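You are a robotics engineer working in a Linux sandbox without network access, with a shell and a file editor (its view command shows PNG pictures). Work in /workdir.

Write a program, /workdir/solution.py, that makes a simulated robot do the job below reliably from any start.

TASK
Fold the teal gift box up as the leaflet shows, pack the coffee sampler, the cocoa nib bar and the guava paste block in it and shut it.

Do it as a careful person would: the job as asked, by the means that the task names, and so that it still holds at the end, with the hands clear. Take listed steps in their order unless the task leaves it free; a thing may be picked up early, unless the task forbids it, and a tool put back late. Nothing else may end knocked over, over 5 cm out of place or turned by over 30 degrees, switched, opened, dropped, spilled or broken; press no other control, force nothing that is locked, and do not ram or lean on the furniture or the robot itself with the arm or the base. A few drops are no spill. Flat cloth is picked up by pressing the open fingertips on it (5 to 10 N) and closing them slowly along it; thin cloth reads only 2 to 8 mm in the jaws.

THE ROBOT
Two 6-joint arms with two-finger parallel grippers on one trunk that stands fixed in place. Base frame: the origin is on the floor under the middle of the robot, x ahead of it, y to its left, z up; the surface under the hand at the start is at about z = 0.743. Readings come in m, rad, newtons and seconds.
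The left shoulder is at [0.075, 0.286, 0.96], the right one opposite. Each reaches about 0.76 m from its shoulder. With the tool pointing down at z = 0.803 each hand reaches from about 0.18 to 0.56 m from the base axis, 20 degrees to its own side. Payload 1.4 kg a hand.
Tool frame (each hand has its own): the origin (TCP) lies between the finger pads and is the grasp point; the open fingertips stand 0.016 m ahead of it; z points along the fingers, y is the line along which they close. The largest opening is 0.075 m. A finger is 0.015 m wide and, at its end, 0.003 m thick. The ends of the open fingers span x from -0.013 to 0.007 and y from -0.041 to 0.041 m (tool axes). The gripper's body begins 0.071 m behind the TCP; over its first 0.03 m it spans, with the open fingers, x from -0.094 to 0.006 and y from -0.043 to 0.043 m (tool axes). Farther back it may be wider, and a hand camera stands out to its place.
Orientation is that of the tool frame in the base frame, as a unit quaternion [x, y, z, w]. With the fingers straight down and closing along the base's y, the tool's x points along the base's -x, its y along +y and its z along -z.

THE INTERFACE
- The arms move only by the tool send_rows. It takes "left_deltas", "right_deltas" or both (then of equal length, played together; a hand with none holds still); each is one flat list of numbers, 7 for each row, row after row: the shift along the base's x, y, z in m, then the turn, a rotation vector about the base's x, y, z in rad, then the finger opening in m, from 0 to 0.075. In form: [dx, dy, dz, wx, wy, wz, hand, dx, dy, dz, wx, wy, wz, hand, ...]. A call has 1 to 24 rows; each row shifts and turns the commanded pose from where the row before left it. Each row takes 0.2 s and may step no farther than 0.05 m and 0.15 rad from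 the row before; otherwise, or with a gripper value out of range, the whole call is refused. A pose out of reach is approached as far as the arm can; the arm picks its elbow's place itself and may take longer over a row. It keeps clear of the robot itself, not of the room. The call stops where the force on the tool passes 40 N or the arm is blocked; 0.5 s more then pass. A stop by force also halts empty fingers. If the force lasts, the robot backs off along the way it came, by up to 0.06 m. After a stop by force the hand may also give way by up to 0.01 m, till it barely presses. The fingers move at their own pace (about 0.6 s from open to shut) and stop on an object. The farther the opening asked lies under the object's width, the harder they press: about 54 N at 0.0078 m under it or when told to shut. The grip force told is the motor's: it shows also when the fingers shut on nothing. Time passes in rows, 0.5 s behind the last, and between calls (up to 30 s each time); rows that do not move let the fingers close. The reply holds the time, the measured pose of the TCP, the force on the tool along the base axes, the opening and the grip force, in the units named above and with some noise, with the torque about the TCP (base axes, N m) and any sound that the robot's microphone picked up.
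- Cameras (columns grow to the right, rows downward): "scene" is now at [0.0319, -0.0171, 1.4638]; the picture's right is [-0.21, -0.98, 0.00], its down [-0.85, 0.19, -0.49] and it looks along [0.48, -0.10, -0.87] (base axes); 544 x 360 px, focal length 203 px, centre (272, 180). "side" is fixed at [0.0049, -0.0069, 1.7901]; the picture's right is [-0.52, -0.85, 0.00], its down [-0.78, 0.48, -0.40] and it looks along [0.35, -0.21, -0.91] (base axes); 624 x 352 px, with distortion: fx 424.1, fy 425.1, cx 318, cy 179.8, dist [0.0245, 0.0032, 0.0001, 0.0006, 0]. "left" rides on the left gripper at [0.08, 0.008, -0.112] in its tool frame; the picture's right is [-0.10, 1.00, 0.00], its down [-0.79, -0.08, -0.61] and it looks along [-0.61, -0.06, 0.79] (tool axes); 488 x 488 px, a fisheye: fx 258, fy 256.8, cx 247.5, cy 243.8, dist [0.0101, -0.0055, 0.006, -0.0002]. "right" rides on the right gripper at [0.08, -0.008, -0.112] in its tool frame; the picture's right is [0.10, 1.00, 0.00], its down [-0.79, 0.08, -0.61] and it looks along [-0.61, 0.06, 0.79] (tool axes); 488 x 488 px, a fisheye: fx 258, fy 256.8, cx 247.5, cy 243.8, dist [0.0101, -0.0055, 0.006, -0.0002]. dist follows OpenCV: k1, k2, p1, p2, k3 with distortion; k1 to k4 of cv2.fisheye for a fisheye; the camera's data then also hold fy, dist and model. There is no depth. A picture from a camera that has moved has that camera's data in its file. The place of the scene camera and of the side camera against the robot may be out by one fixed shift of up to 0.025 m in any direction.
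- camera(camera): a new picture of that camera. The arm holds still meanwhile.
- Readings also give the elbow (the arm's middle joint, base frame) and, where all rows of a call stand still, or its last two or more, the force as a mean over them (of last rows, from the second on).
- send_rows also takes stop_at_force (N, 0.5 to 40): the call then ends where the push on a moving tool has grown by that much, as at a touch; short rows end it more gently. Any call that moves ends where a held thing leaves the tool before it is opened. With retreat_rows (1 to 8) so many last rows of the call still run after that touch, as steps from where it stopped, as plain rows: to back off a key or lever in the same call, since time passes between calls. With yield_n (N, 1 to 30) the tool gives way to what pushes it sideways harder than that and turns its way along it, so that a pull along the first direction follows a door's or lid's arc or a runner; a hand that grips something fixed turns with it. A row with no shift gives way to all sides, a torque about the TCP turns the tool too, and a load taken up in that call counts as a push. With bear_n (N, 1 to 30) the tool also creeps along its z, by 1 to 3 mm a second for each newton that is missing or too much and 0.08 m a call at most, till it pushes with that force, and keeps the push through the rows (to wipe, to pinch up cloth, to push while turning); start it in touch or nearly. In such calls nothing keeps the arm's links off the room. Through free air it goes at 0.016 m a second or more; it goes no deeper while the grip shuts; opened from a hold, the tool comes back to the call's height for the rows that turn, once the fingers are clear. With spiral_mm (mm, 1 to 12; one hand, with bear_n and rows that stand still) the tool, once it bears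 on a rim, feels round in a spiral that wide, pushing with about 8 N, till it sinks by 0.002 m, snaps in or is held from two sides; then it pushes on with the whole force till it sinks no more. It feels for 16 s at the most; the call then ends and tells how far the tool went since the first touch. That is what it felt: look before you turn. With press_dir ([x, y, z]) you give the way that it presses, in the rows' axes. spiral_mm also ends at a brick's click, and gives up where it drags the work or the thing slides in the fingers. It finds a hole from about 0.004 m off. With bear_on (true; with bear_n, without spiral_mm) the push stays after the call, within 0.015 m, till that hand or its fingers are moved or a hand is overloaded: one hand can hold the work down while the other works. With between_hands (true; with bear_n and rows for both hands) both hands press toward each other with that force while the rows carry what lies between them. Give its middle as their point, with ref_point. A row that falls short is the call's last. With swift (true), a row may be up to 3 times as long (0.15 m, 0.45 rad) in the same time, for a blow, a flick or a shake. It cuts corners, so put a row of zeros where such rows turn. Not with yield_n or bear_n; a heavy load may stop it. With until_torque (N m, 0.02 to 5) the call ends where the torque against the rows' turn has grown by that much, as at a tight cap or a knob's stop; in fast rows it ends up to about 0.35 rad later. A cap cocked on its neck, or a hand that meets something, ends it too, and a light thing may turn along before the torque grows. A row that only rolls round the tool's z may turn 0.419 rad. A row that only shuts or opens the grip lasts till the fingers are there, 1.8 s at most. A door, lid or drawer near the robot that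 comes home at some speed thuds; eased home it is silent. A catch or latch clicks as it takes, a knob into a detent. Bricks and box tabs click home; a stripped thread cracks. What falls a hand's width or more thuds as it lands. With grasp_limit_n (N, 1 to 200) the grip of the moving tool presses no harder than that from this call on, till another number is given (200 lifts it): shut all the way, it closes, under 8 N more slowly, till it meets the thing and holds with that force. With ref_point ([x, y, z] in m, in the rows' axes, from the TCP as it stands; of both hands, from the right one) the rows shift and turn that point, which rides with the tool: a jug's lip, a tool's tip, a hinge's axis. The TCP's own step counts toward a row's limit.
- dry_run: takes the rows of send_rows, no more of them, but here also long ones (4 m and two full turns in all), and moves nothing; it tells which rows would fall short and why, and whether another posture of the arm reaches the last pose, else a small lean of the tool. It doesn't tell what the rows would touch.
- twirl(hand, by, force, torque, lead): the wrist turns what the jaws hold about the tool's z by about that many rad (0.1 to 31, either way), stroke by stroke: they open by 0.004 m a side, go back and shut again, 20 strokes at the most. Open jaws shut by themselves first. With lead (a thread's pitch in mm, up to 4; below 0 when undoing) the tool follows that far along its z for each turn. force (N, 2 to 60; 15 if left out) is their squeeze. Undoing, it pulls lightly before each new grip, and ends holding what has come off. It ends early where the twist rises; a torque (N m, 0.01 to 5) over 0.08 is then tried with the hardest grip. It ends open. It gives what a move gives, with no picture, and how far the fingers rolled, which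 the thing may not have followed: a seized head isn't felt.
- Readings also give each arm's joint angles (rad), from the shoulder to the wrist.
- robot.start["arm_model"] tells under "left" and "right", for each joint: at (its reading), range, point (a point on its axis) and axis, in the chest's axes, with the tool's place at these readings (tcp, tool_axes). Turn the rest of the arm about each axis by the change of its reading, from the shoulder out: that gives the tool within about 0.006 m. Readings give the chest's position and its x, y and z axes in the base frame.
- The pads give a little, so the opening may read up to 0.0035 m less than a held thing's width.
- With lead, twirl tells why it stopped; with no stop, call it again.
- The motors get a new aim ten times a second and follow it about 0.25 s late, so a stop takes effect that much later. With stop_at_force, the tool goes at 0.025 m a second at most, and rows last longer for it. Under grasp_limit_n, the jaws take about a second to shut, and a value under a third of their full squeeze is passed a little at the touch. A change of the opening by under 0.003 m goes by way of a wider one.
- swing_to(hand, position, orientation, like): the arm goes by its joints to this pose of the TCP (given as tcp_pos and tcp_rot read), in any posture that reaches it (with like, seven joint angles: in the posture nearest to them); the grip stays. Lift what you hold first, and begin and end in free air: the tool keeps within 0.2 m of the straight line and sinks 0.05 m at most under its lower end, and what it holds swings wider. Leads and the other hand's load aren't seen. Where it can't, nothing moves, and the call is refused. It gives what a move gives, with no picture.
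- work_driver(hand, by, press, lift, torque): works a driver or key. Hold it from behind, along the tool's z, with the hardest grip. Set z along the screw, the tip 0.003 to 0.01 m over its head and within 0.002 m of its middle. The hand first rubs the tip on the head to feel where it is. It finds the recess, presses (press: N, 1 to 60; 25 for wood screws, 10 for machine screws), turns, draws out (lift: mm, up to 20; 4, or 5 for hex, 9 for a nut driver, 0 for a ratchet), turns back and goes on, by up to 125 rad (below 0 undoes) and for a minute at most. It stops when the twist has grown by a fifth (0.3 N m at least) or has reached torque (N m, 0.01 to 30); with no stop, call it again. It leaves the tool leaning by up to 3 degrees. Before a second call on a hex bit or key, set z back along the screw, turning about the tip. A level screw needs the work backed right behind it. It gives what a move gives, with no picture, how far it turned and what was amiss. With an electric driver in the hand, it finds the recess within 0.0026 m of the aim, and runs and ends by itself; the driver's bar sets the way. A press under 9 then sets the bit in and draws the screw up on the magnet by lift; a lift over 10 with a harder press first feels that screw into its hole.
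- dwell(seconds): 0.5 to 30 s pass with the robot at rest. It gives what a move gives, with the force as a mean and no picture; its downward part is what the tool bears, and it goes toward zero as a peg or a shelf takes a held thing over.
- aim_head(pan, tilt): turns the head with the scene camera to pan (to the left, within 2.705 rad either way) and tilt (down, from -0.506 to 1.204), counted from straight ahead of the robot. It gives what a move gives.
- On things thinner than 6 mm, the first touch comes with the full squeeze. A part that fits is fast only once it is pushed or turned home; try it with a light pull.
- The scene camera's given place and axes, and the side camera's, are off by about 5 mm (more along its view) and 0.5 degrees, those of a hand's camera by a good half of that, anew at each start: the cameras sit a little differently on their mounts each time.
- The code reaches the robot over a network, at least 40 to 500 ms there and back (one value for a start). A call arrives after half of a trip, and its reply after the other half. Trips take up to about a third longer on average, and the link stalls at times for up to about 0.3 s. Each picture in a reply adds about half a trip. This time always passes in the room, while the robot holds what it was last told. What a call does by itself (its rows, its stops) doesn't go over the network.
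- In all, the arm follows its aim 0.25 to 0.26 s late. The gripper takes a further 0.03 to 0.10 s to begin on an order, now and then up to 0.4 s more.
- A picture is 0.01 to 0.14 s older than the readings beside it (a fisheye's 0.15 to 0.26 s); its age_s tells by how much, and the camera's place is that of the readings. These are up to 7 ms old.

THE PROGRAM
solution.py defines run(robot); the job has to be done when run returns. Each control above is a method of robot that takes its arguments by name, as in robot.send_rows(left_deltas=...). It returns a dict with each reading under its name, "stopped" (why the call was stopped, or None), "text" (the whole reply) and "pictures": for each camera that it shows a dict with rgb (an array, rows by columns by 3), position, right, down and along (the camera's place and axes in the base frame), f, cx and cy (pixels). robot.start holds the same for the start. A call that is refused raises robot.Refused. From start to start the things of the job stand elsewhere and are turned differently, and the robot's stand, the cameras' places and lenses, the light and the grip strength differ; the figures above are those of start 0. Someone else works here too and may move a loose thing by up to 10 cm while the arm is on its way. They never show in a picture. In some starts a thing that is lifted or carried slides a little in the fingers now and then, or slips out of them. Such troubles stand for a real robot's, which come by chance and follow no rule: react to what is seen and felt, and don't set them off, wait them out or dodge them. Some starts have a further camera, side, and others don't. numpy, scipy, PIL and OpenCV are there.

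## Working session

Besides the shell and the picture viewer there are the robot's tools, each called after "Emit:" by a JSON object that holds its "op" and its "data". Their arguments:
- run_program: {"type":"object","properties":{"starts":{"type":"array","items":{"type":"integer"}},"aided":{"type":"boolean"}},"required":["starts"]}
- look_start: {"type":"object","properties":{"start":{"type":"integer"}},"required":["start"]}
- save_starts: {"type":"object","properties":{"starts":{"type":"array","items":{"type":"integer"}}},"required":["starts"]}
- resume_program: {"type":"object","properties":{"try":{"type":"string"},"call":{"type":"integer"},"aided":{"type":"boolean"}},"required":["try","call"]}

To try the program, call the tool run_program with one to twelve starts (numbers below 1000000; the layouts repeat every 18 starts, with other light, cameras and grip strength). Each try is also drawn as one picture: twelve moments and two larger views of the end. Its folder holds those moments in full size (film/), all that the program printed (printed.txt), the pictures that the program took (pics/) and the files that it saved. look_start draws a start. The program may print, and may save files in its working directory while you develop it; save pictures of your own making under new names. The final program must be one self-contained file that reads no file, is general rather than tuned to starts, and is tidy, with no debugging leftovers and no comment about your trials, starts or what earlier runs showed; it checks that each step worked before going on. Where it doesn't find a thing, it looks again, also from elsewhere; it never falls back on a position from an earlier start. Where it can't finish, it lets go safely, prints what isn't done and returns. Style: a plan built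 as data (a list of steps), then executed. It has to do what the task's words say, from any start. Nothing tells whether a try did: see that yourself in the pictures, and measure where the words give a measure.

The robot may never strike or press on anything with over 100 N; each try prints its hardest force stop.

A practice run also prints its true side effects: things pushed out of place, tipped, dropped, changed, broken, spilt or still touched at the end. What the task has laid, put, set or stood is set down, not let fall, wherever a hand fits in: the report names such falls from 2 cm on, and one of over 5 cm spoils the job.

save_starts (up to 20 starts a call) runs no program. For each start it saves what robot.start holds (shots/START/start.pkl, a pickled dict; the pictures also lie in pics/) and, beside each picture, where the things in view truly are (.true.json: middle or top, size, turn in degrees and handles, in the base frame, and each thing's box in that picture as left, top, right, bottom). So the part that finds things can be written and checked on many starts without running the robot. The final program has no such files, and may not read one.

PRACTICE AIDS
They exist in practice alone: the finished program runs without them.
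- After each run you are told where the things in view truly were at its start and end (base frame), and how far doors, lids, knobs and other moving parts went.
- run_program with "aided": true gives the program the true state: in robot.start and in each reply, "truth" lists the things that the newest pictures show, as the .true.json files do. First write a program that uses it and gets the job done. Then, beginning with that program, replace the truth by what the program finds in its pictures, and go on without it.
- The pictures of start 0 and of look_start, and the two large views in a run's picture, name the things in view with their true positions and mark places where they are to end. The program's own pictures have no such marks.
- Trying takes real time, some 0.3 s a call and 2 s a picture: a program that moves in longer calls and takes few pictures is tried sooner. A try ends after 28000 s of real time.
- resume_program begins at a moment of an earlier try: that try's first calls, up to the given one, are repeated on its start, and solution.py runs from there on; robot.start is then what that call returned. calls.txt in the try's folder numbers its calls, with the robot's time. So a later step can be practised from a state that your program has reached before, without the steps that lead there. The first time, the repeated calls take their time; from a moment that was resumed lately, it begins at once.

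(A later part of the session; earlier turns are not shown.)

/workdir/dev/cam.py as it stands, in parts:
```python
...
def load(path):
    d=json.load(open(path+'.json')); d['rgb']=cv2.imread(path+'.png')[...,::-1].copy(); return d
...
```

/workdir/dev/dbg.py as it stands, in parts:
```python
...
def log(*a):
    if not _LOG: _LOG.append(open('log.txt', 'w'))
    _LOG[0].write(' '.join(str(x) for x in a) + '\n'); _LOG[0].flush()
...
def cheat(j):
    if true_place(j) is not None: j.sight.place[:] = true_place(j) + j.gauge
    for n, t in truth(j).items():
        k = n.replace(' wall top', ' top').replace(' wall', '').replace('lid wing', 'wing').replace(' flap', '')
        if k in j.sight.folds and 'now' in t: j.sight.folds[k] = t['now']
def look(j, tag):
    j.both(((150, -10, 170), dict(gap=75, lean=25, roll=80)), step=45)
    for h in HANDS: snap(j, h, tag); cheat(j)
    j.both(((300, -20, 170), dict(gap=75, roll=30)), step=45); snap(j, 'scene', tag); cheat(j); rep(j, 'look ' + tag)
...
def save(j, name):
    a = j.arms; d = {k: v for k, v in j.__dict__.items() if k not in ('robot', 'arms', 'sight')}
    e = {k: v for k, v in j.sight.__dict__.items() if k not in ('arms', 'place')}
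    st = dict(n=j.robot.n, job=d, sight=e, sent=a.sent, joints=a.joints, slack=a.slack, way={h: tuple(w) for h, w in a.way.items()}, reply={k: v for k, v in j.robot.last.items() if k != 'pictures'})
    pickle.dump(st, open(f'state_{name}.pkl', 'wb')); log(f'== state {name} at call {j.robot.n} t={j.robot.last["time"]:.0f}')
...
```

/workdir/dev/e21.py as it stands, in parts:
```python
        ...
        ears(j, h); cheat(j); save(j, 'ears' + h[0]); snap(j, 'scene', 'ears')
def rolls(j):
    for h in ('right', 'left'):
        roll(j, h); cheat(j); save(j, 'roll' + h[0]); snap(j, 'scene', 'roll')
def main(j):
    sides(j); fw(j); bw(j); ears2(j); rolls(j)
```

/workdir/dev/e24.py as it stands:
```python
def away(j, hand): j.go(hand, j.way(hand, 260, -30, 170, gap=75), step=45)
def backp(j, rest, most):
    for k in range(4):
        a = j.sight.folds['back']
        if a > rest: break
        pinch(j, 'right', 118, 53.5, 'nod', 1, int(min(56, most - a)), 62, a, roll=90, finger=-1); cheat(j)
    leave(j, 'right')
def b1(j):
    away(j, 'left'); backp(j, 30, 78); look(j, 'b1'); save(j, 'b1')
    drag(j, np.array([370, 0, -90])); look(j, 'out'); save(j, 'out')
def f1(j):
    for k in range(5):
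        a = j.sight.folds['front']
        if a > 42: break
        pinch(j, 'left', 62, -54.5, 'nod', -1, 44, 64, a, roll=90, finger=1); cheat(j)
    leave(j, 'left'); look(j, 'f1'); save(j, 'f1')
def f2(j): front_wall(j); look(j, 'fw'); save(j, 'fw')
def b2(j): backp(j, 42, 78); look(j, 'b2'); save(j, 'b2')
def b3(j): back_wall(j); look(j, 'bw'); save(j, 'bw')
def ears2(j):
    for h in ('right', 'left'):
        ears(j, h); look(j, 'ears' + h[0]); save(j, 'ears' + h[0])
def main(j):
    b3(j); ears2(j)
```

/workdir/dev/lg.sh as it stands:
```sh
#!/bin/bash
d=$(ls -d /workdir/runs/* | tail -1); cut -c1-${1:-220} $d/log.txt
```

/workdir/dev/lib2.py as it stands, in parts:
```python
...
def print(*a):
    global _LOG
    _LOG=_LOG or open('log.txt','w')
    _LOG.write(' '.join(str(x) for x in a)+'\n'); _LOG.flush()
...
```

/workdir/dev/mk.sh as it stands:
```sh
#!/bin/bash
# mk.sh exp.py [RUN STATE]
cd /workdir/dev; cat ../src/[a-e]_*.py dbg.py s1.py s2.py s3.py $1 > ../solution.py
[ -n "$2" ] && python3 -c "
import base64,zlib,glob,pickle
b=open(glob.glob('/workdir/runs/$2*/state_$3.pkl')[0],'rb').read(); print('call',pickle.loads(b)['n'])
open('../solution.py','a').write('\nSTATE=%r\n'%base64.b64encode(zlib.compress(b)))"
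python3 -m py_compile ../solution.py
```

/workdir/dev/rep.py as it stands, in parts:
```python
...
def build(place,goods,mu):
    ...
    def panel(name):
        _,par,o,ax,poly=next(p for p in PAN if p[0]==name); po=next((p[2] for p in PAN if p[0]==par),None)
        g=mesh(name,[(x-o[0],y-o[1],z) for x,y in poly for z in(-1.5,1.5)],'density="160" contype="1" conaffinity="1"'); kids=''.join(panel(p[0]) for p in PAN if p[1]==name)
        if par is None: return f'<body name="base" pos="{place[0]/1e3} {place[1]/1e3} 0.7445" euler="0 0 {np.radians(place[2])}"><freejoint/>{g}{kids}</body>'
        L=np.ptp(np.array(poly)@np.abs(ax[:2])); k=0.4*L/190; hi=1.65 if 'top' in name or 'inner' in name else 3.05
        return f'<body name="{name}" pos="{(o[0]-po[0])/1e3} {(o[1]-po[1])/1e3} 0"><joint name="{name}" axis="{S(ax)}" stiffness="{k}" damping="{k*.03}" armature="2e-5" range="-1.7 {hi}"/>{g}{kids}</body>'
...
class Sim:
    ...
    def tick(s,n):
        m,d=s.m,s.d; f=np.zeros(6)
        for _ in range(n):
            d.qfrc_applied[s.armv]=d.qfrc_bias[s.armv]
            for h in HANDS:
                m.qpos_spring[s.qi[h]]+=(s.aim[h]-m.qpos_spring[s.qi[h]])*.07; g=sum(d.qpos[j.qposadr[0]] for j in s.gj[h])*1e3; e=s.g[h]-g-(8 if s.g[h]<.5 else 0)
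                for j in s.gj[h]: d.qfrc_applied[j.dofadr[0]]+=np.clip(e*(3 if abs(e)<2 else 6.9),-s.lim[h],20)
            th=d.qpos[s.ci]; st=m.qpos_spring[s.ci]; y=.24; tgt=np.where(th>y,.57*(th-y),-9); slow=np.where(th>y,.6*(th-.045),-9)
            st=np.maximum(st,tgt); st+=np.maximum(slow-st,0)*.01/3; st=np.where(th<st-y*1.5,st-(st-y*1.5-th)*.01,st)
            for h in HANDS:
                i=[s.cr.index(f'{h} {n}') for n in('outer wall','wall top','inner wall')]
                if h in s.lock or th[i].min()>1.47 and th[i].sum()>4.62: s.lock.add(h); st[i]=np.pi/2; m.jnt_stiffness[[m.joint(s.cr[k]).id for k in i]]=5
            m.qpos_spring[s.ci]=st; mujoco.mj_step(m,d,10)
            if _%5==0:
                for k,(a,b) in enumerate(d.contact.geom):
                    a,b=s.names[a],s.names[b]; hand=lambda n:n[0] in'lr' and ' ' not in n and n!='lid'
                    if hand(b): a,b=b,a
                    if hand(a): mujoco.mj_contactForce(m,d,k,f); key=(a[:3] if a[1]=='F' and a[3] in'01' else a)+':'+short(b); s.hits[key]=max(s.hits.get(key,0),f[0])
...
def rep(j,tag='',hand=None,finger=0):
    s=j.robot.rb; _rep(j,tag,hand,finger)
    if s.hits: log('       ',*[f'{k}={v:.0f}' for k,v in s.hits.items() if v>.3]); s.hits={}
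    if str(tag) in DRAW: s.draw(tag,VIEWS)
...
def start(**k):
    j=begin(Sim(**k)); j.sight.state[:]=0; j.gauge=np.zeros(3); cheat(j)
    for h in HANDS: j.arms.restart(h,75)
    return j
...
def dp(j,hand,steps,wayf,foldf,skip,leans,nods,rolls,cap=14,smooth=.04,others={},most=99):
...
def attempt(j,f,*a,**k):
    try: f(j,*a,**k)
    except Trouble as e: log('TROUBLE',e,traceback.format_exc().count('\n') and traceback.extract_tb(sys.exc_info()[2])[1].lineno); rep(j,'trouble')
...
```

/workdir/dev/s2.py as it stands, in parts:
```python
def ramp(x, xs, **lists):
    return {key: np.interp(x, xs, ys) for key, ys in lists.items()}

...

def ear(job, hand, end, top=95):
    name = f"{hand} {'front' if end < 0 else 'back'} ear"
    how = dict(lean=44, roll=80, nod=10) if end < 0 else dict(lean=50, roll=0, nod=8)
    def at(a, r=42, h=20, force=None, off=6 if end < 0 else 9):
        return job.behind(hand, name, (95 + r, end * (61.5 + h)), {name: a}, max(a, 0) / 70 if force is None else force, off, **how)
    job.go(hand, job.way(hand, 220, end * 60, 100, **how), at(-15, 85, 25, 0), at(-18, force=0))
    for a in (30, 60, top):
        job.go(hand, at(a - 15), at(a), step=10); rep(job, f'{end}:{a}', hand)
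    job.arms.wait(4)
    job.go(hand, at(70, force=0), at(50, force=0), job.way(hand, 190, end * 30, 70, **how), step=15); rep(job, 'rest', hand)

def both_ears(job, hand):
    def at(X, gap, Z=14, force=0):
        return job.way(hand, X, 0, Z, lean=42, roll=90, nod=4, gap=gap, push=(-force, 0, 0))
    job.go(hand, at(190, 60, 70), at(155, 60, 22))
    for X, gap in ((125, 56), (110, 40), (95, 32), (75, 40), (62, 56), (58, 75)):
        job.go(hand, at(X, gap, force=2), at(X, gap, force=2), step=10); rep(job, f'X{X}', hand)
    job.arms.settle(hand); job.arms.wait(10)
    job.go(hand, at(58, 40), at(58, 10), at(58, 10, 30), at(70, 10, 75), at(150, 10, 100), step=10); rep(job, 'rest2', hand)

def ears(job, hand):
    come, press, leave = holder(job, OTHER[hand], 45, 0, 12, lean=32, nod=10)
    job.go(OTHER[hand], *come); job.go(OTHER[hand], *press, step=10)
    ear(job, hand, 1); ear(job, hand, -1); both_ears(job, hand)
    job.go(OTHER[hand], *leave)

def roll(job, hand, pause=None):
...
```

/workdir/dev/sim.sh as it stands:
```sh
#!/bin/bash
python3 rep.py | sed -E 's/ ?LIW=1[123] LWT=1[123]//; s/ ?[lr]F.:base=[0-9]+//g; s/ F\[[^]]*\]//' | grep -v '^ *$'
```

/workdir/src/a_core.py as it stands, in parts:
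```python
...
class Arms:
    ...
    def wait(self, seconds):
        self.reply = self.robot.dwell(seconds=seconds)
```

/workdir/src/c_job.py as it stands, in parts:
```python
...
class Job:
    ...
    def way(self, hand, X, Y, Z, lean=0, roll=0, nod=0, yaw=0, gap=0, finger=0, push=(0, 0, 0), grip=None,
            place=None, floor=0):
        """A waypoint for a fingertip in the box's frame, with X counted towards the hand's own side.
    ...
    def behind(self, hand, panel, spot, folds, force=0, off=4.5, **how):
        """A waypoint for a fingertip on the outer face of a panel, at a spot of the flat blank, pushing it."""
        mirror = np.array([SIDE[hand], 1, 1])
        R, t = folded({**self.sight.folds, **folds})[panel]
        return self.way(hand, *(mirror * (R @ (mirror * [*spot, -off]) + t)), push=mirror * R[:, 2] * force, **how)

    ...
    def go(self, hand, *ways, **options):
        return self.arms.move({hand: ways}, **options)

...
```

```bash
cd /workdir/dev; python3 v.py - 3 1.0; ./sim.sh <<'EOF' | sed 's/ [LR]\(IW\|WT\)=[0-9]*//g' | head -30
exec(open('s1.py').read()+open('s2.py').read()+open('s3.py').read()+open('e24.py').read())
j=start(place=(411,0,-90),folds={'RIW':16,'LIW':16,'BW':82,'FW':84,'RLW':-10})
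log({k:round(v) for k,v in j.sight.folds.items()})
attempt(j,ears,'right')
EOF
python3 - <<'EOF'
import pickle,glob
d=pickle.load(open(glob.glob('/workdir/runs/042*/state_bw.pkl')[0],'rb')); print(d['sight']['folds'])
EOF
```

```text
{'front': 84, 'back': 81, 'lid': 0, 'tuck': 0, 'left front ear': 0, 'left back ear': 0, 'left wing': 0, 'left outer': 0, 'left top': 0, 'left inner': 16, 'right front ear': 0, 'right back ear': 0, 'right wing': -10, 'right outer': 0, 'right top': 0, 'right inner': 16}
4 1:30 r[136  55  23] g-3 box[410   0 -90] BW=84 FW=84 RBE=23 RLW=-10
        rF-:RBE=1 rF+:RBE=1
5 1:60 r[125  39  25] g-3 box[410   0 -90] BW=84 FW=84 RBE=48 RLW=-10
        rF+:RBE=1
6 1:95 r[104  28  27] g-3 box[410   0 -90] BW=83 FW=84 RBE=81 RLW=-10
        rF+:RBE=2
8 rest r[190  30  70] g-3 box[409   1 -90] BW=81 FW=84 RBE=45 RLW=-10
        rF+:RBE=2 rpalm:RLW=1
10 -1:30 r[134 -53  21] g-3 box[409   1 -90] BW=81 FW=91 RBE=45 RFE=21 RLW=-10
        rF+:RFE=1
11 -1:60 r[124 -37  21] g-3 box[409   1 -90] BW=81 FW=91 RBE=45 RFE=50 RLW=-10
        rF+:RFE=2
12 -1:95 r[103 -27  21] g-3 box[409   1 -90] BW=81 FW=90 RBE=45 RFE=86 RLW=-10
        rF+:RFE=2 rF-:RFE=3
14 rest r[190 -30  70] g-3 box[409   1 -90] BW=81 FW=84 RBE=45 RFE=48 RLW=-10
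        rF-:RFE=3 rF+:RFE=2
16 X125 r[122   0  16] g56 box[409   1 -90] BW=81 FW=85 RBE=64 RFE=60 RLW=-10
        rF+:RBE=2 rF-:RFE=1
17 X110 r[110   2  17] g40 box[409   1 -90] BW=81 FW=84 RBE=79 RFE=79 RLW=-10
        rF-:RFE=1 rF+:RBE=2
18 X95 r[98  2 17] g32 box[409   1 -90] BW=82 FW=85 RBE=94 RFE=94 RLW=-10
        rF-:RFE=2 rF+:RBE=2
19 X75 r[83  5 15] g40 box[409   1 -90] BW=81 FW=87 RBE=114 RFE=115 RLW=-10
        rF-:RFE=3 rF+:RBE=3
20 X62 r[73  4 15] g56 box[409   2 -90] BW=78 FW=86 RBE=131 RFE=132 RLW=-10
        rF-:RFE=4 rF+:RBE=4
21 X58 r[67  1 16] g74 box[409   2 -89] BW=75 FW=79 RBE=142 RFE=143 RLW=-10
        rF-:RFE=5 rF+:RBE=4
26 rest2 r[145  -2 100] g10 box[409   2 -89] BW=81 FW=84 RBE=89 RFE=88 RLW=-10
{'front': 55.5, 'back': 32.5, 'lid': -2.3, 'tuck': 0.1, 'left front ear': -5.0, 'left back ear': 0.0, 'left wing': -1.4, 'left outer': 0.6, 'left top': 0.3, 'left inner': 17.0, 'right front ear': -5.1, 'right back ear': 0.7, 'right wing': -10.0, 'right outer': 0.1, 'right top': 0.9, 'right inner': 15.9}
```

View /workdir/pics/a.png

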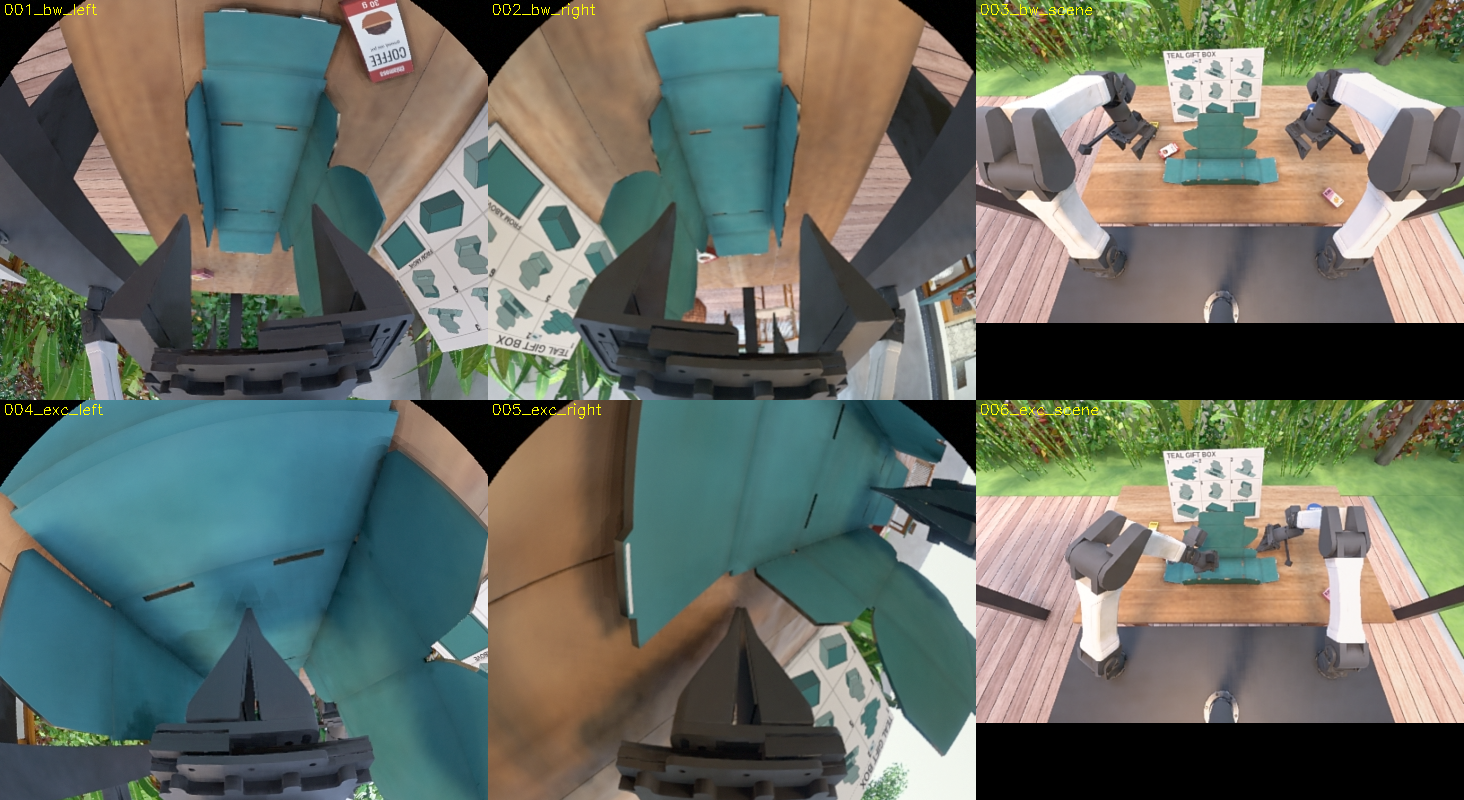

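```bash
cd /workdir/dev; python3 - <<'EOF'
s=open('e24.py').read()
s=s[:s.index('def main')]+'''def rolls(j):
    for h in ('right', 'left'):
        roll(j, h); look(j, 'roll' + h[0]); save(j, 'roll' + h[0])
def main(j):
    j.sight.folds.update(front=85, back=80); ears2(j); rolls(j)
'''
open('e24.py','w').write(s)
EOF
./mk.sh e24.py 042 bw
```

```text
call 199
```

Emit:
{"op": "resume_program", "data": {"try": "042_start4", "call": 199, "aided": true}}

```text
start 4: the program ran to its end; ended at 732 s after 85 calls; force stops 1, the hardest at 40 N; side effects: none; picture: runs/043_start4/film.png
truly, at the start (base frame, m): teal gift box middle [0.388, -0.04, 0.744], turned -82.0 degrees; coffee sampler middle [0.506, 0.228, 0.753], turned -143.0 degrees; teal gift box inside top [0.392, -0.039, 0.746], turned -82.0 degrees; cocoa nib bar middle [0.626, 0.323, 0.751], turned -95.0 degrees; guava paste block middle [0.291, -0.434, 0.751], turned -54.0 degrees; teal gift box right front ear middle [0.313, -0.174, 0.744], turned to -0.0 degrees (shut 90.0, open 0.0); teal gift box front wall middle [0.295, -0.052, 0.744], turned to 0.0 degrees (shut 90.0, open 0.0); teal gift box right outer wall middle [0.406, -0.169, 0.744], turned to -0.0 degrees (shut 90.0, open 0.0); teal gift box right wall top middle [0.411, -0.205, 0.744], turned to 0.0 degrees (shut 90.0, open 0.0); teal gift box right inner wall middle [0.416, -0.24, 0.744], turned to 0.0 degrees (shut 90.0, open 0.0); teal gift box right back ear middle [0.497, -0.148, 0.744], turned to 0.0 degrees (shut 90.0, open 0.0); teal gift box left front ear middle [0.28, 0.069, 0.744], turned to -0.0 degrees (shut 90.0, open 0.0); teal gift box back wall middle [0.482, -0.026, 0.744], turned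 to -0.0 degrees (shut 90.0, open 0.0); teal gift box left outer wall middle [0.37, 0.09, 0.745], turned to 0.0 degrees (shut 90.0, open 0.0); teal gift box left wall top middle [0.365, 0.126, 0.745], turned to 0.0 degrees (shut 90.0, open 0.0); teal gift box left back ear middle [0.463, 0.095, 0.744], turned to 0.0 degrees (shut 90.0, open 0.0)
truly, at the end (base frame, m): teal gift box middle [0.431, 0.038, 0.744], turned -90.0 degrees; coffee sampler middle [0.524, 0.231, 0.753], turned -160.0 degrees; teal gift box inside top [0.435, 0.038, 0.746], turned -90.0 degrees; cocoa nib bar middle [0.626, 0.323, 0.751], turned -95.0 degrees; guava paste block middle [0.291, -0.434, 0.751], turned -54.0 degrees; teal gift box left inner wall middle [0.432, 0.239, 0.754], turned to 17.0 degrees (shut 90.0, open 0.0); teal gift box right outer wall middle [0.43, -0.084, 0.767], turned to 43.4 degrees (shut 90.0, open 0.0); teal gift box right back ear middle [0.486, -0.07, 0.783], turned to 60.7 degrees (shut 90.0, open 0.0); teal gift box right front ear middle [0.381, -0.068, 0.783], turned to 65.9 degrees (shut 90.0, open 0.0); teal gift box left wall top middle [0.432, 0.205, 0.745], turned to 0.3 degrees (shut 90.0, open 0.0); teal gift box right wall top middle [0.43, -0.11, 0.792], turned to 1.1 degrees (shut 90.0, open 0.0); teal gift box back wall middle [0.508, 0.038, 0.773], turned to 61.7 degrees (shut 90.0, open 0.0); teal gift box front wall middle [0.358, 0.039, 0.775], turned to 68.7 degrees (shut 90.0, open 0.0); teal gift box right inner wall middle [0.43, -0.104, 0.825], turned to 60.1 degrees (shut 90.0, open 0.0); teal gift box left outer wall middle [0.431, 0.169, 0.745], turned to 0.0 degrees (shut 90.0, open 0.0); teal gift box right lid wing middle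 [0.556, -0.073, 0.853], turned to -9.9 degrees (shut 90.0, open 0.0)
truly, parts that move: teal gift box right front ear turns from 90 (shut) to 0 (open) degrees: -0 at the start, -5.1 to 94.3 on the way, 65.9 at the end; teal gift box front wall turns from 90 (shut) to 0 (open) degrees: 0 at the start, 0 to 97.1 on the way, 68.7 at the end; teal gift box right outer wall turns from 90 (shut) to 0 (open) degrees: -0 at the start, -1.9 to 91.9 on the way, 43.4 at the end; teal gift box right wall top turns from 90 (shut) to 0 (open) degrees: 0 at the start, 0 to 13.7 on the way, 1.1 at the end; teal gift box right inner wall turns from 90 (shut) to 0 (open) degrees: 0 at the start, 0 to 107.8 on the way, 60.1 at the end; teal gift box right back ear turns from 90 (shut) to 0 (open) degrees: 0 at the start, -3.7 to 93.7 on the way, 60.7 at the end; teal gift box left front ear turns from 90 (shut) to 0 (open) degrees: -0 at the start, -5.1 to 148.6 on the way, 84.4 at the end; teal gift box back wall turns from 90 (shut) to 0 (open) degrees: -0 at the start, -0 to 84.4 on the way, 61.7 at the end
```

```bash
cd /workdir/dev; ./lg.sh 150 | sed 's/ [LR]IW=1[5-8]//g; s/ RLW=-10//' | grep -v ' land '
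```

```text
203 1:30 r[134  56  24] g0 F[ 0 11 -5] box[414  -3 -90] BW=80 FW=84 LFE=-5 RBE=28
204 1:60 r[123  35  27] g0 F[ 1  6 -3] box[413  -3 -90] BW=80 FW=84 LFE=-5 RBE=56 RFE=-5
205 1:95 r[99 24 30] g0 F[ 1  6 -3] box[413  -3 -90] BW=80 FW=84 LFE=-5 RBE=86 RFE=-5
207 rest r[189  30  69] g0 F[-1 -1 -2] box[413  -3 -90] BW=78 FW=84 LFE=-5 RBE=48
209 -1:30 r[133 -53  22] g0 F[ 1 -6  1] box[413  -3 -90] BW=78 FW=94 LFE=-5 RBE=48 RFE=10
210 -1:60 r[125 -43  20] g0 F[ 4 -7  2] box[415  -3 -89] BW=78 FW=94 LFE=-5 RBE=48 RFE=29
211 -1:95 r[109 -36  17] g0 F[  6 -11   6] box[422   1 -86] BW=77 FW=97 LFE=-5 RBE=48 RFE=29 ROW=-2
213 rest r[189 -29  72] g0 F[-2 -1 -3] box[422   1 -86] BW=77 FW=86 LFE=-5 RFE=14
215 X125 r[121  -4  16] g56 F[ 3 -4  1] box[422   1 -86] BW=77 FW=86 LFE=-5 RBE=48 RFE=24
216 X110 r[110  -7  14] g40 F[ 4 -3  1] box[423   2 -85] BW=77 FW=86 LFE=-5 RBE=48 RFE=45
217 X95 r[108  -6  10] g33 F[ 8 -3  3] box[424   2 -85] BW=77 FW=91 LFE=-5 RBE=48 RFE=53
218 X75 r[97 -5  9] g41 F[11 -6  4] box[425   7 -85] BW=76 FW=92 LFE=-5 RBE=48 RFE=66
219 X62 r[86 -2 10] g57 F[13 -3  5] box[423  12 -88] BW=76 FW=92 LFE=-5 RBE=48 RFE=84
220 X58 r[82 -2 10] g74 F[15 -5  8] box[421  15 -90] BW=69 FW=89 LFE=-5 RBE=37 RFE=87
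225 rest2 r[144   5 105] g9 F[-1 -3 -3] box[431  28 -87] BW=67 FW=81 LFE=-5 RBE=38 RFE=54
231 look earsr  box[431  25 -87] LFE=-5 RBE=38 RFE=54
== state earsr at call 231 t=600
235 1:30 l[134  54  21] g0 F[-1  7 -2] box[431  25 -87] BW=79 FW=81 LBE=24 RBE=38 RFE=54
236 1:60 l[123  35  24] g0 F[-3  9 -4] box[431  25 -87] BW=79 FW=81 LBE=50 LFE=-5 RBE=38 RFE=54
237 1:95 l[99 23 26] g0 F[-1  5 -4] box[431  25 -87] BW=79 FW=81 LBE=84 LFE=-5 RBE=38 RFE=54
239 rest l[190  29  66] g0 F[ 2  0 -3] box[431  25 -87] BW=77 FW=81 LBE=47 RBE=38 RFE=54
241 -1:30 l[133 -55  20] g0 F[-1 -6  0] box[431  25 -87] BW=77 FW=93 LBE=47 LFE=15 RBE=38 RFE=54
242 -1:60 l[122 -37  20] g0 F[-2 -4  2] box[431  25 -87] BW=77 FW=93 LBE=47 LFE=46 RBE=38 RFE=54
243 -1:95 l[ 96 -25  23] g0 F[-3 -3  1] box[431  25 -87] BW=77 FW=91 LBE=47 LFE=89 RBE=38 RFE=54
245 rest l[190 -30  68] g0 F[ 1  2 -3] box[431  25 -87] BW=77 FW=86 LBE=47 LFE=50 RBE=38 RFE=54
247 X125 l[119  -3  14] g56 F[-2 -5  4] box[431  25 -87] BW=74 FW=86 LBE=63 LFE=56 RBE=38 RFE=54
248 X110 l[105  -3  14] g40 F[-2 -3  0] box[431  25 -87] BW=74 FW=86 LBE=79 LFE=77 RBE=38 RFE=54
249 X95 l[93 -2 14] g32 F[-4 -4  1] box[431  25 -87] BW=73 FW=86 LBE=92 LFE=94 RBE=38 RFE=54
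250 X75 l[75  1 13] g40 F[-4 -4  1] box[431  25 -87] BW=70 FW=86 LBE=115 LFE=119 RBE=38 RFE=54
251 X62 l[64  0 13] g56 F[-4 -3  1] box[431  25 -87] BW=65 FW=79 LBE=132 LFE=134 RBE=38 RFE=54
252 X58 l[58  0 14] g75 F[-5 -3  1] box[431  25 -87] BW=53 FW=77 LBE=142 LFE=148 RBE=38 RFE=54
254 rest2 l[150   0  97] g9 F[ 1  0 -3] box[431  25 -87] BW=59 FW=74 LBE=85 LFE=89 RBE=38 RFE=54
260 look earsl  box[431  25 -87] LFE=89 RBE=38 RFE=54
== state earsl at call 260 t=681
263 under r[214  -5   7] g0 F[ 4  6 -4] box[432  24 -87] BW=60 FW=74 LBE=85 LFE=84 RBE=38 RFE=54 RIW=19 RWT=2
264 roll1 r[188  -5  67] g0 F[ 4  5 -2] box[432  24 -87] BW=60 FW=74 LBE=85 LFE=84 RBE=38 RFE=54 RIW=30 ROW=21 RWT=8
265 roll2 r[130  -5 104] g0 F[ 3  1 -2] box[432  24 -87] BW=58 FW=66 LBE=85 LFE=84 RBE=66 RFE=70 RIW=37 ROW=53 RWT=12
266 roll3 r[65 -6 96] g0 F[ 4 -3  2] box[432  24 -87] BW=58 FW=66 LBE=85 LFE=84 RBE=91 RFE=90 RIW=44 ROW=90 RWT=14
267 roll4 r[50 -6 75] g62 F[ 4 -5  6] box[432  24 -87] BW=58 FW=67 LBE=85 LFE=84 RBE=94 RFE=94 RIW=81 ROW=92 RWT=9
268 roll5 r[52 -5 71] g52 F[ 3 -5 13] box[432  24 -87] BW=59 FW=67 LBE=85 LFE=84 RBE=94 RFE=94 RIW=88 ROW=92 RWT=7
269 roll6 r[61 -2 69] g36 F[ 0 -4 19] box[432  24 -87] BW=60 FW=67 LBE=85 LFE=84 RBE=92 RFE=92 RIW=97 ROW=91 RWT=3
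270 roll7 r[74 -2 68] g23 F[ 5 -9 22] box[433  24 -87] BW=61 FW=67 LBE=85 LFE=84 RBE=90 RFE=90 RIW=105 ROW=90 RWT=2
271 click r[78 -1 68] g19 F[ 5 -8 24] box[433  24 -87] BW=61 FW=67 LBE=85 LFE=84 RBE=90 RFE=90 RIW=108 ROW=90 RWT=3
272 rest r[ 81 -36 102] g30 F[ 1  1 -2] box[432  24 -88] BW=62 FW=68 LBE=85 LFE=84 RBE=75 RFE=78 RIW=80 ROW=63 RWT=4
278 look rollr  box[430  38 -90] LFE=84 RBE=61 RFE=66 RIW=60 ROW=44
== state rollr at call 278 t=720
  !281 t=729 stopped in row 5 (left hand): the force on the tool passed its limit at 40 N (the readings are from after the 
EXC Trouble('stopped in row 5 (left hand): the force on the tool passed its limit at 40 N (the readings are from after the stop); the commanded pose i
281 exc l[235  -7  10] g0 F[-1  0  0] box[431  38 -90] BW=62 FW=69 RBE=61 RFE=66 RIW=60 ROW=43
   other finger [235.1  -7.   10.2]
282 exc r[45  4  8] g0 F[0 0 1] box[431  38 -90] BW=62 FW=69 RBE=61 RFE=66 RIW=60 ROW=43
   other finger [44.6  4.1  8.2]
end t= 728.9
```

```bash
cd /workdir/dev; python3 - <<'EOF'
s=open('rep.py').read()
s=s.replace("k=0.4*L/190; hi=1.65 if 'top' in name or 'inner' in name else 3.05","k=0.4*L/190*(.6 if 'inner' in name else 1.3 if 'top' in name else 1); hi=2.1 if 'top' in name or 'inner' in name else 3.05")
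s=s.replace("st=np.where(th<st-y*1.5,st-(st-y*1.5-th)*.01,st)","st=np.minimum(st,th+.2)")
s=s.replace("th[i].min()>1.47 and th[i].sum()>4.62","th[i].min()>1.3 and th[i].sum()>4.6")
open('rep.py','w').write(s)
s=open('s2.py').read()
a=s.index("def ear(");b=s.index("def both_ears")
s=s[:a]+'''def ear(job, hand, end, top=105, how=None):
    name = f"{hand} {'front' if end < 0 else 'back'} ear"
    how = how or (dict(lean=40, roll=80, nod=25) if end < 0 else dict(lean=50, roll=0, nod=8))
    def at(a, r=42, h=None, force=None, off=6 if end < 0 else 9):
        h = h or (np.interp(a, [0, 90], [15, 30]) if end < 0 else np.interp(a, [0, 90], [22, 16]))
        return job.behind(hand, name, (95 + r, end * (61.5 + h)), {name: a}, max(a, 0) / 70 if force is None else force, off, **how)
    job.go(hand, job.way(hand, 220, end * 60, 100, **how), at(-15, 85, 25, 0), at(-18, force=0))
    for a in (30, 60, top):
        job.go(hand, at(a - 15), at(a), step=10); rep(job, f'{end}:{a}', hand)
    job.arms.wait(8)
    job.go(hand, at(70, force=0), at(50, force=0), job.way(hand, 190, end * 30, 70, **how), step=15); rep(job, 'rest', hand)

'''+s[b:]
s=s.replace("ear(job, hand, 1); ear(job, hand, -1); both_ears(job, hand)","ear(job, hand, 1); ear(job, hand, -1)")
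open('s2.py','w').write(s)
EOF
./sim.sh <<'EOF' | sed 's/ L\(IW\|WT\)=[0-9]*//g'
exec(open('s1.py').read()+open('s2.py').read()+open('s3.py').read()+open('e24.py').read())
j=start(place=(411,0,-90),folds={'RIW':16,'LIW':16,'BW':82,'FW':85})
attempt(j,ears,'right'); cheat(j); attempt(j,roll,'right')
EOF
```

```text
4 1:30 r[136  55  24] g-3 box[410   0 -90] BW=84 FW=85 RBE=23 RIW=16
        rF-:RBE=1 rF+:RBE=1
5 1:60 r[125  38  25] g-3 box[410   0 -90] BW=85 FW=85 RBE=49 RIW=16
        rF+:RBE=1
6 1:105 r[101  29  26] g-3 box[411   1 -89] BW=85 FW=85 RBE=83 RIW=16 RLW=2
        rF+:RBE=2 rpalm:RLW=5
8 rest r[190  30  70] g-3 box[411   2 -89] BW=81 FW=85 RBE=48 RIW=16
        rpalm:RLW=5 rF+:RBE=2
10 -1:30 r[135 -53  20] g-3 box[410   2 -89] BW=81 FW=87 RBE=48 RFE=16 RIW=16
        rF-:RFE=1
11 -1:60 r[126 -39  22] g-3 box[410   2 -89] BW=81 FW=84 RBE=48 RFE=43 RIW=16
        rF-:RFE=2
12 -1:105 r[103 -28  25] g-3 box[410   2 -89] BW=81 FW=84 RBE=48 RFE=93 RIW=16
        rF-:RFE=4 rF+:RFE=3
14 rest r[190 -30  70] g-3 box[410   2 -89] BW=81 FW=85 RBE=48 RFE=55 RIW=16
        rF-:RFE=4 rF+:RFE=2
18 under r[214  -4   6] g-3 box[410   2 -89] BW=81 FW=85 RBE=48 RFE=55 RIW=19 ROW=2
        rF+:RIW=0 rF-:RIW=0
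19 roll1 r[190  -4  64] g-3 box[410   3 -89] BW=75 FW=79 RBE=49 RFE=56 RIW=36 ROW=18 RWT=10
        rF-:RIW=1 rF+:RIW=1
20 roll2 r[126  -7 103] g-3 box[410   3 -89] BW=80 FW=85 RBE=48 RFE=55 RIW=26 ROW=7 RWT=5
        rF+:RIW=2
21 roll3 r[ 65 -10  88] g-3 box[411   4 -88] BW=80 FW=85 RBE=48 RFE=55 RIW=26 ROW=7 RWT=5
22 roll4 r[ 60 -14  57] g62 box[411   4 -88] BW=80 FW=85 RBE=48 RFE=55 RIW=26 ROW=7 RWT=5
23 roll5 r[ 69 -11  39] g52 box[411   5 -88] BW=80 FW=85 RBE=48 RFE=49 RIW=26 ROW=7 RWT=5
        rF+:RFE=1
24 roll6 r[77 -7 29] g34 box[411   5 -88] BW=80 FW=85 RBE=48 RFE=53 RIW=26 ROW=7 RWT=5
        rF+:RFE=1
25 roll7 r[84 -5 25] g18 box[411   6 -88] BW=80 FW=85 RBE=48 RFE=55 RIW=26 ROW=7 RWT=5
26 click r[96 -5 22] g-3 box[411   6 -88] BW=80 FW=85 RBE=48 RFE=55 RIW=26 ROW=7 RWT=5
27 rest r[ 79 -40  99] g30 box[411   6 -88] BW=80 FW=85 RBE=48 RFE=55 RIW=26 ROW=7 RWT=5
        rF+:RFE=1
```

```bash
cd /workdir/dev; ./sim.sh <<'EOF' | sed 's/np.float64//g'
exec(open('s1.py').read()+open('s2.py').read()+open('s3.py').read()+open('e24.py').read())
j=start(place=(411,0,-90),folds={'RIW':16,'LIW':16,'BW':82,'FW':85})
for end,name,sh,other in ((1,'right back ear','RBE',{}),(-1,'right front ear','RFE',{'right back ear':88})):
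    wf=lambda a,**k: j.behind('right',name,(95+44,end*(61.5+np.interp(a,[0,80,150],[18,28,14]))),{name:a},0,6,**k)
    print(name)
    dp(j,'right',[-10,20,50,80,100,115,130,142,152],wf,lambda a:{name:a,**other},(sh,),range(10,61,10),range(-40,51,10),range(-20,121,20),cap=12,smooth=.02)
EOF
```

```text
right back ear
-10 lean,nod,roll [ 40. -20.  80.] 0.23 [(-1.4, 'F-0:RBE'), (1.0, 'palm:RLW'), (8.6, 'F+1:RBE')]
20 lean,nod,roll [ 50. -20.  60.] 0.36 [(12.2, 'F-1:RBE'), (15.9, 'F+0:ROW'), (17.1, 'F+1:RBE')]
50 lean,nod,roll [50. 20. 60.] 0.73 [(9.6, 'F-1:RBE'), (12.2, 'F+1:RBE'), (12.3, 'cam:table')]
80 lean,nod,roll [50. 10. 80.] 0.73 [(16.1, 'F+1:RBE'), (16.3, 'F-1:RBE'), (20.9, 'palm:RLW')]
100 lean,nod,roll [50. 20. 80.] 0.79 [(15.8, 'cam:RIW'), (15.9, 'F+1:RBE'), (16.7, 'cam:table')]
115 lean,nod,roll [40. 30. 80.] 0.71 [(14.4, 'F+1:RBE'), (15.7, 'F-1:RBE'), (17.1, 'cam:RIW')]
130 lean,nod,roll [30. 30. 80.] 0.8 [(11.6, 'F+1:RBE'), (14.6, 'F-1:RBE'), (17.5, 'palm:RFE')]
142 lean,nod,roll [30. 30. 80.] 0.83 [(12.8, 'F+1:RBE'), (14.6, 'F-0:base'), (15.4, 'F+0:base')]
152 lean,nod,roll [30. 30. 80.] 0.87 [(12.1, 'F-0:base'), (14.3, 'F+1:RBE'), (18.8, 'F-1:RBE')]
right front ear
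-10 lean,nod,roll [20. 40. 80.] 0.23 [(12.1, 'F+1:RFE'), (17.5, 'F-1:RFE'), (18.4, 'F+0:ROW')]
20 lean,nod,roll [30. 40. 80.] 0.22 [(12.1, 'F+1:RFE'), (15.4, 'F-0:ROW'), (16.6, 'F+0:ROW')]
50 lean,nod,roll [50. 20. 80.] 0.55 [(13.1, 'cam:table'), (13.4, 'F+1:RFE'), (13.4, 'F-1:RFE')]
80 lean,nod,roll [50. 10. 80.] 0.74 [(13.4, 'F-1:RFE'), (15.2, 'F+1:RFE'), (22.3, 'cam:table')]
100 lean,nod,roll [50.  0. 80.] 0.7 [(15.0, 'F+1:RFE'), (18.7, 'cam:table'), (21.2, 'F+0:ROW')]
115 lean,nod,roll [50.  0. 80.] 0.72 [(10.6, 'F-1:RFE'), (14.3, 'F+1:RFE'), (15.5, 'cam:table')]
130 lean,nod,roll [50.  0. 60.] 0.72 [(14.6, 'F+0:base'), (15.4, 'F-0:base'), (15.4, 'F-1:RFE')]
142 lean,nod,roll [40.  0. 60.] 0.9 [(11.1, 'F-1:RFE'), (11.6, 'F-2:RFE'), (11.7, 'F-3:RFE')]
152 lean,nod,roll [ 40. -10.  60.] 0.84 [(10.8, 'F+0:base'), (11.7, 'F-0:base'), (12.3, 'F-2:RFE')]
```

```bash
cd /workdir/dev; python3 - <<'EOF'
s=open('s2.py').read()
a=s.index("def ear(");b=s.index("def both_ears")
s=s[:a]+'''EAR_TILTS = {1: dict(lean=[50, 50, 50, 49, 47, 40, 30, 30], nod=[8, 8, 15, 14, 20, 30, 30, 30], roll=[0, 10, 55, 78, 80, 80, 80, 80]),
             -1: dict(lean=[30, 33, 46, 48, 48, 48, 46, 40], nod=[32, 32, 22, 12, 3, 0, 0, -8], roll=[80, 80, 80, 80, 80, 75, 62, 60])}
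def ear(job, hand, end, top=152):
    name = f"{hand} {'front' if end < 0 else 'back'} ear"
    def how(a): return ramp(a, [0, 25, 55, 80, 100, 115, 130, 145], **EAR_TILTS[end])
    def at(a, r=44, h=None, force=None, off=6):
        h = h or np.interp(a, [0, 75, 150], [17, 30, 13])
        return job.behind(hand, name, (95 + r, end * (61.5 + h)), {name: a}, np.clip(a / 45, 0, 9) if force is None else force, off, **how(a))
    job.go(hand, job.way(hand, 220, end * 60, 100, **how(0)), at(-15, 85, 25, 0, 9), at(-18, h=20, force=0, off=9))
    for a in (30, 60, 90, 120, 136, top):
        job.go(hand, at(a - 15), at(a), step=10); rep(job, f'{end}:{a}', hand)
    job.arms.wait(10)
    job.go(hand, at(130, h=16), at(110, h=18), at(90, h=20, force=0), at(72, h=22, force=0), job.way(hand, 190, end * 15, 80, **how(72)), step=12); rep(job, 'rest', hand)

'''+s[b:]
open('s2.py','w').write(s)
EOF
./sim.sh <<'EOF' | sed 's/ [LR]\(IW\|WT\)=[0-9]*//g'
exec(open('s1.py').read()+open('s2.py').read()+open('s3.py').read()+open('e24.py').read())
j=start(place=(411,0,-90),folds={'RIW':16,'LIW':16,'BW':82,'FW':85})
attempt(j,ears,'right')
EOF
./mk.sh e24.py 042 bw
```

```text
4 1:30 r[136  50  25] g-3 box[410   0 -90] BW=83 FW=85 RBE=27
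        rF-:RBE=1 rF+:RBE=1
5 1:60 r[130  34  31] g-3 box[407   3 -91] BW=91 FW=85 RBE=33 RLW=31
        rF+:RBE=2 rF-3:RLW=2 rF-2:RLW=2 rpalm:RLW=4
6 1:90 r[113  42  44] g-3 box[406   6 -91] BW=98 FW=85 lid=11 RBE=27 RLW=48 ROW=-3
        rF-2:RLW=4 rF-3:RLW=4 rF+:RBE=4 rpalm:RLW=12 lpalm:lid=2 rF-:RBE=6
7 1:120 r[94 57 51] g-3 box[408  31 -92] BW=93 FW=85 lid=20 RBE=16 RLW=101 TF=-5
        lpalm:lid=4 rF-2:RLW=6 rF-3:RLW=6 rF-:RBE=3 rF+2:RLW=5 rF+3:RLW=5 lwrist4:TF=2
8 1:136 r[85 66 49] g-3 box[415  50 -89] BW=87 FW=85 lid=28 RBE=20 RLW=104
        lwrist4:TF=2 rF-2:RLW=4 rF-3:RLW=4 rF+2:RLW=6 rF+3:RLW=6 rF+:RBE=0
9 1:152 r[83 81 48] g-3 box[419  52 -87] BW=82 FW=85 lid=32 RBE=19 RLW=107
        rF-2:RLW=9 rF-3:RLW=9 rF+2:RLW=4 rF+3:RLW=4 rF+:RBE=4
11 rest r[190  15  80] g-3 box[413  49 -90] BW=82 FW=85 lid=17 RBE=16 RLW=63
        rF-2:RLW=4 rF-3:RLW=4 rF+2:RLW=1 rF+3:RLW=1 rF+:RBE=4 rF-:RBE=3 lwrist4:TF=2
13 -1:30 r[134 -42  29] g-3 box[413  49 -90] BW=82 FW=85 lid=17 RBE=16 RLW=63
14 -1:60 r[118 -24  37] g-3 box[413  49 -90] BW=82 FW=85 lid=17 RBE=16 RLW=63
15 -1:90 r[ 93 -20  36] g-3 box[413  49 -90] BW=82 FW=85 lid=17 RBE=16 RLW=63
16 -1:120 r[ 71 -33  27] g-3 box[413  49 -90] BW=80 FW=85 lid=18 RBE=16 RLW=66
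17 -1:136 r[ 61 -46  21] g-3 box[413  49 -90] BW=78 FW=85 lid=15 RBE=16 RLW=63
        rF+2:RLW=1 rF+3:RLW=1
18 -1:152 r[ 57 -57  17] g-3 box[413  49 -90] BW=77 FW=84 lid=14 RBE=16 RFE=-4 RLW=66
        rF+3:RLW=1 rpalm:RLW=1 rF+:RFE=1
20 rest r[190 -15  80] g-3 box[413  48 -90] BW=82 FW=85 lid=17 RBE=16 RLW=63
        rF+:RFE=1 rpalm:RLW=0 rF+3:RLW=1
call 199
```

Emit:
{"op": "resume_program", "data": {"try": "042_start4", "call": 199, "aided": true}}

```text
start 4: the program ran to its end; ended at 757 s after 88 calls; force stops 0; side effects: none; picture: runs/044_start4/film.png
truly, at the start (base frame, m): teal gift box middle [0.388, -0.04, 0.744], turned -82.0 degrees; coffee sampler middle [0.506, 0.228, 0.753], turned -143.0 degrees; teal gift box inside top [0.392, -0.039, 0.746], turned -82.0 degrees; cocoa nib bar middle [0.626, 0.323, 0.751], turned -95.0 degrees; guava paste block middle [0.291, -0.434, 0.751], turned -54.0 degrees; teal gift box right front ear middle [0.313, -0.174, 0.744], turned to -0.0 degrees (shut 90.0, open 0.0); teal gift box front wall middle [0.295, -0.052, 0.744], turned to 0.0 degrees (shut 90.0, open 0.0); teal gift box right outer wall middle [0.406, -0.169, 0.744], turned to -0.0 degrees (shut 90.0, open 0.0); teal gift box right wall top middle [0.411, -0.205, 0.744], turned to 0.0 degrees (shut 90.0, open 0.0); teal gift box right inner wall middle [0.416, -0.24, 0.744], turned to 0.0 degrees (shut 90.0, open 0.0); teal gift box right back ear middle [0.497, -0.148, 0.744], turned to 0.0 degrees (shut 90.0, open 0.0); teal gift box left front ear middle [0.28, 0.069, 0.744], turned to -0.0 degrees (shut 90.0, open 0.0); teal gift box back wall middle [0.482, -0.026, 0.744], turned to -0.0 degrees (shut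 90.0, open 0.0); teal gift box left outer wall middle [0.37, 0.09, 0.745], turned to 0.0 degrees (shut 90.0, open 0.0); teal gift box left wall top middle [0.365, 0.126, 0.745], turned to 0.0 degrees (shut 90.0, open 0.0); teal gift box left back ear middle [0.463, 0.095, 0.744], turned to 0.0 degrees (shut 90.0, open 0.0)
truly, at the end (base frame, m): teal gift box middle [0.416, -0.044, 0.744], turned -88.0 degrees; coffee sampler middle [0.506, 0.228, 0.753], turned -143.0 degrees; teal gift box inside top [0.42, -0.044, 0.746], turned -88.0 degrees; cocoa nib bar middle [0.626, 0.323, 0.751], turned -95.0 degrees; guava paste block middle [0.291, -0.434, 0.751], turned -54.0 degrees; teal gift box left inner wall middle [0.408, 0.153, 0.773], turned to 18.4 degrees (shut 90.0, open 0.0); teal gift box right inner wall middle [0.421, -0.165, 0.831], turned to 54.5 degrees (shut 90.0, open 0.0); teal gift box right wall top middle [0.421, -0.181, 0.801], turned to 13.9 degrees (shut 90.0, open 0.0); teal gift box left wall top middle [0.409, 0.122, 0.757], turned to 0.4 degrees (shut 90.0, open 0.0); teal gift box left lid wing middle [0.495, 0.07, 0.868], turned to -1.2 degrees (shut 90.0, open 0.0); teal gift box right lid wing middle [0.507, -0.151, 0.868], turned to -9.9 degrees (shut 90.0, open 0.0); teal gift box right outer wall middle [0.421, -0.161, 0.771], turned to 54.5 degrees (shut 90.0, open 0.0); teal gift box left outer wall middle [0.411, 0.086, 0.75], turned to 10.4 degrees (shut 90.0, open 0.0); teal gift box left front ear middle [0.375, 0.045, 0.778], turned to 99.7 degrees (shut 90.0, open 0.0); teal gift box left back ear middle [0.452, 0.049, 0.78], turned to 96.5 degrees (shut 90.0, open 0.0); teal gift box right front ear middle [0.382,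 -0.134, 0.778], turned to 102.6 degrees (shut 90.0, open 0.0)
truly, parts that move: teal gift box right front ear turns from 90 (shut) to 0 (open) degrees: -0 at the start, -5.1 to 172 on the way, 102.6 at the end; teal gift box front wall turns from 90 (shut) to 0 (open) degrees: 0 at the start, 0 to 87.3 on the way, 84.7 at the end; teal gift box right outer wall turns from 90 (shut) to 0 (open) degrees: -0 at the start, -0 to 97.5 on the way, 54.5 at the end; teal gift box right wall top turns from 90 (shut) to 0 (open) degrees: 0 at the start, 0 to 34.6 on the way, 13.9 at the end; teal gift box right inner wall turns from 90 (shut) to 0 (open) degrees: 0 at the start, 0 to 101 on the way, 54.5 at the end; teal gift box right back ear turns from 90 (shut) to 0 (open) degrees: 0 at the start, 0 to 160.1 on the way, 95.8 at the end; teal gift box left front ear turns from 90 (shut) to 0 (open) degrees: -0 at the start, -5 to 167.2 on the way, 99.7 at the end; teal gift box back wall turns from 90 (shut) to 0 (open) degrees: -0 at the start, -0 to 85.6 on the way, 80.7 at the end
```

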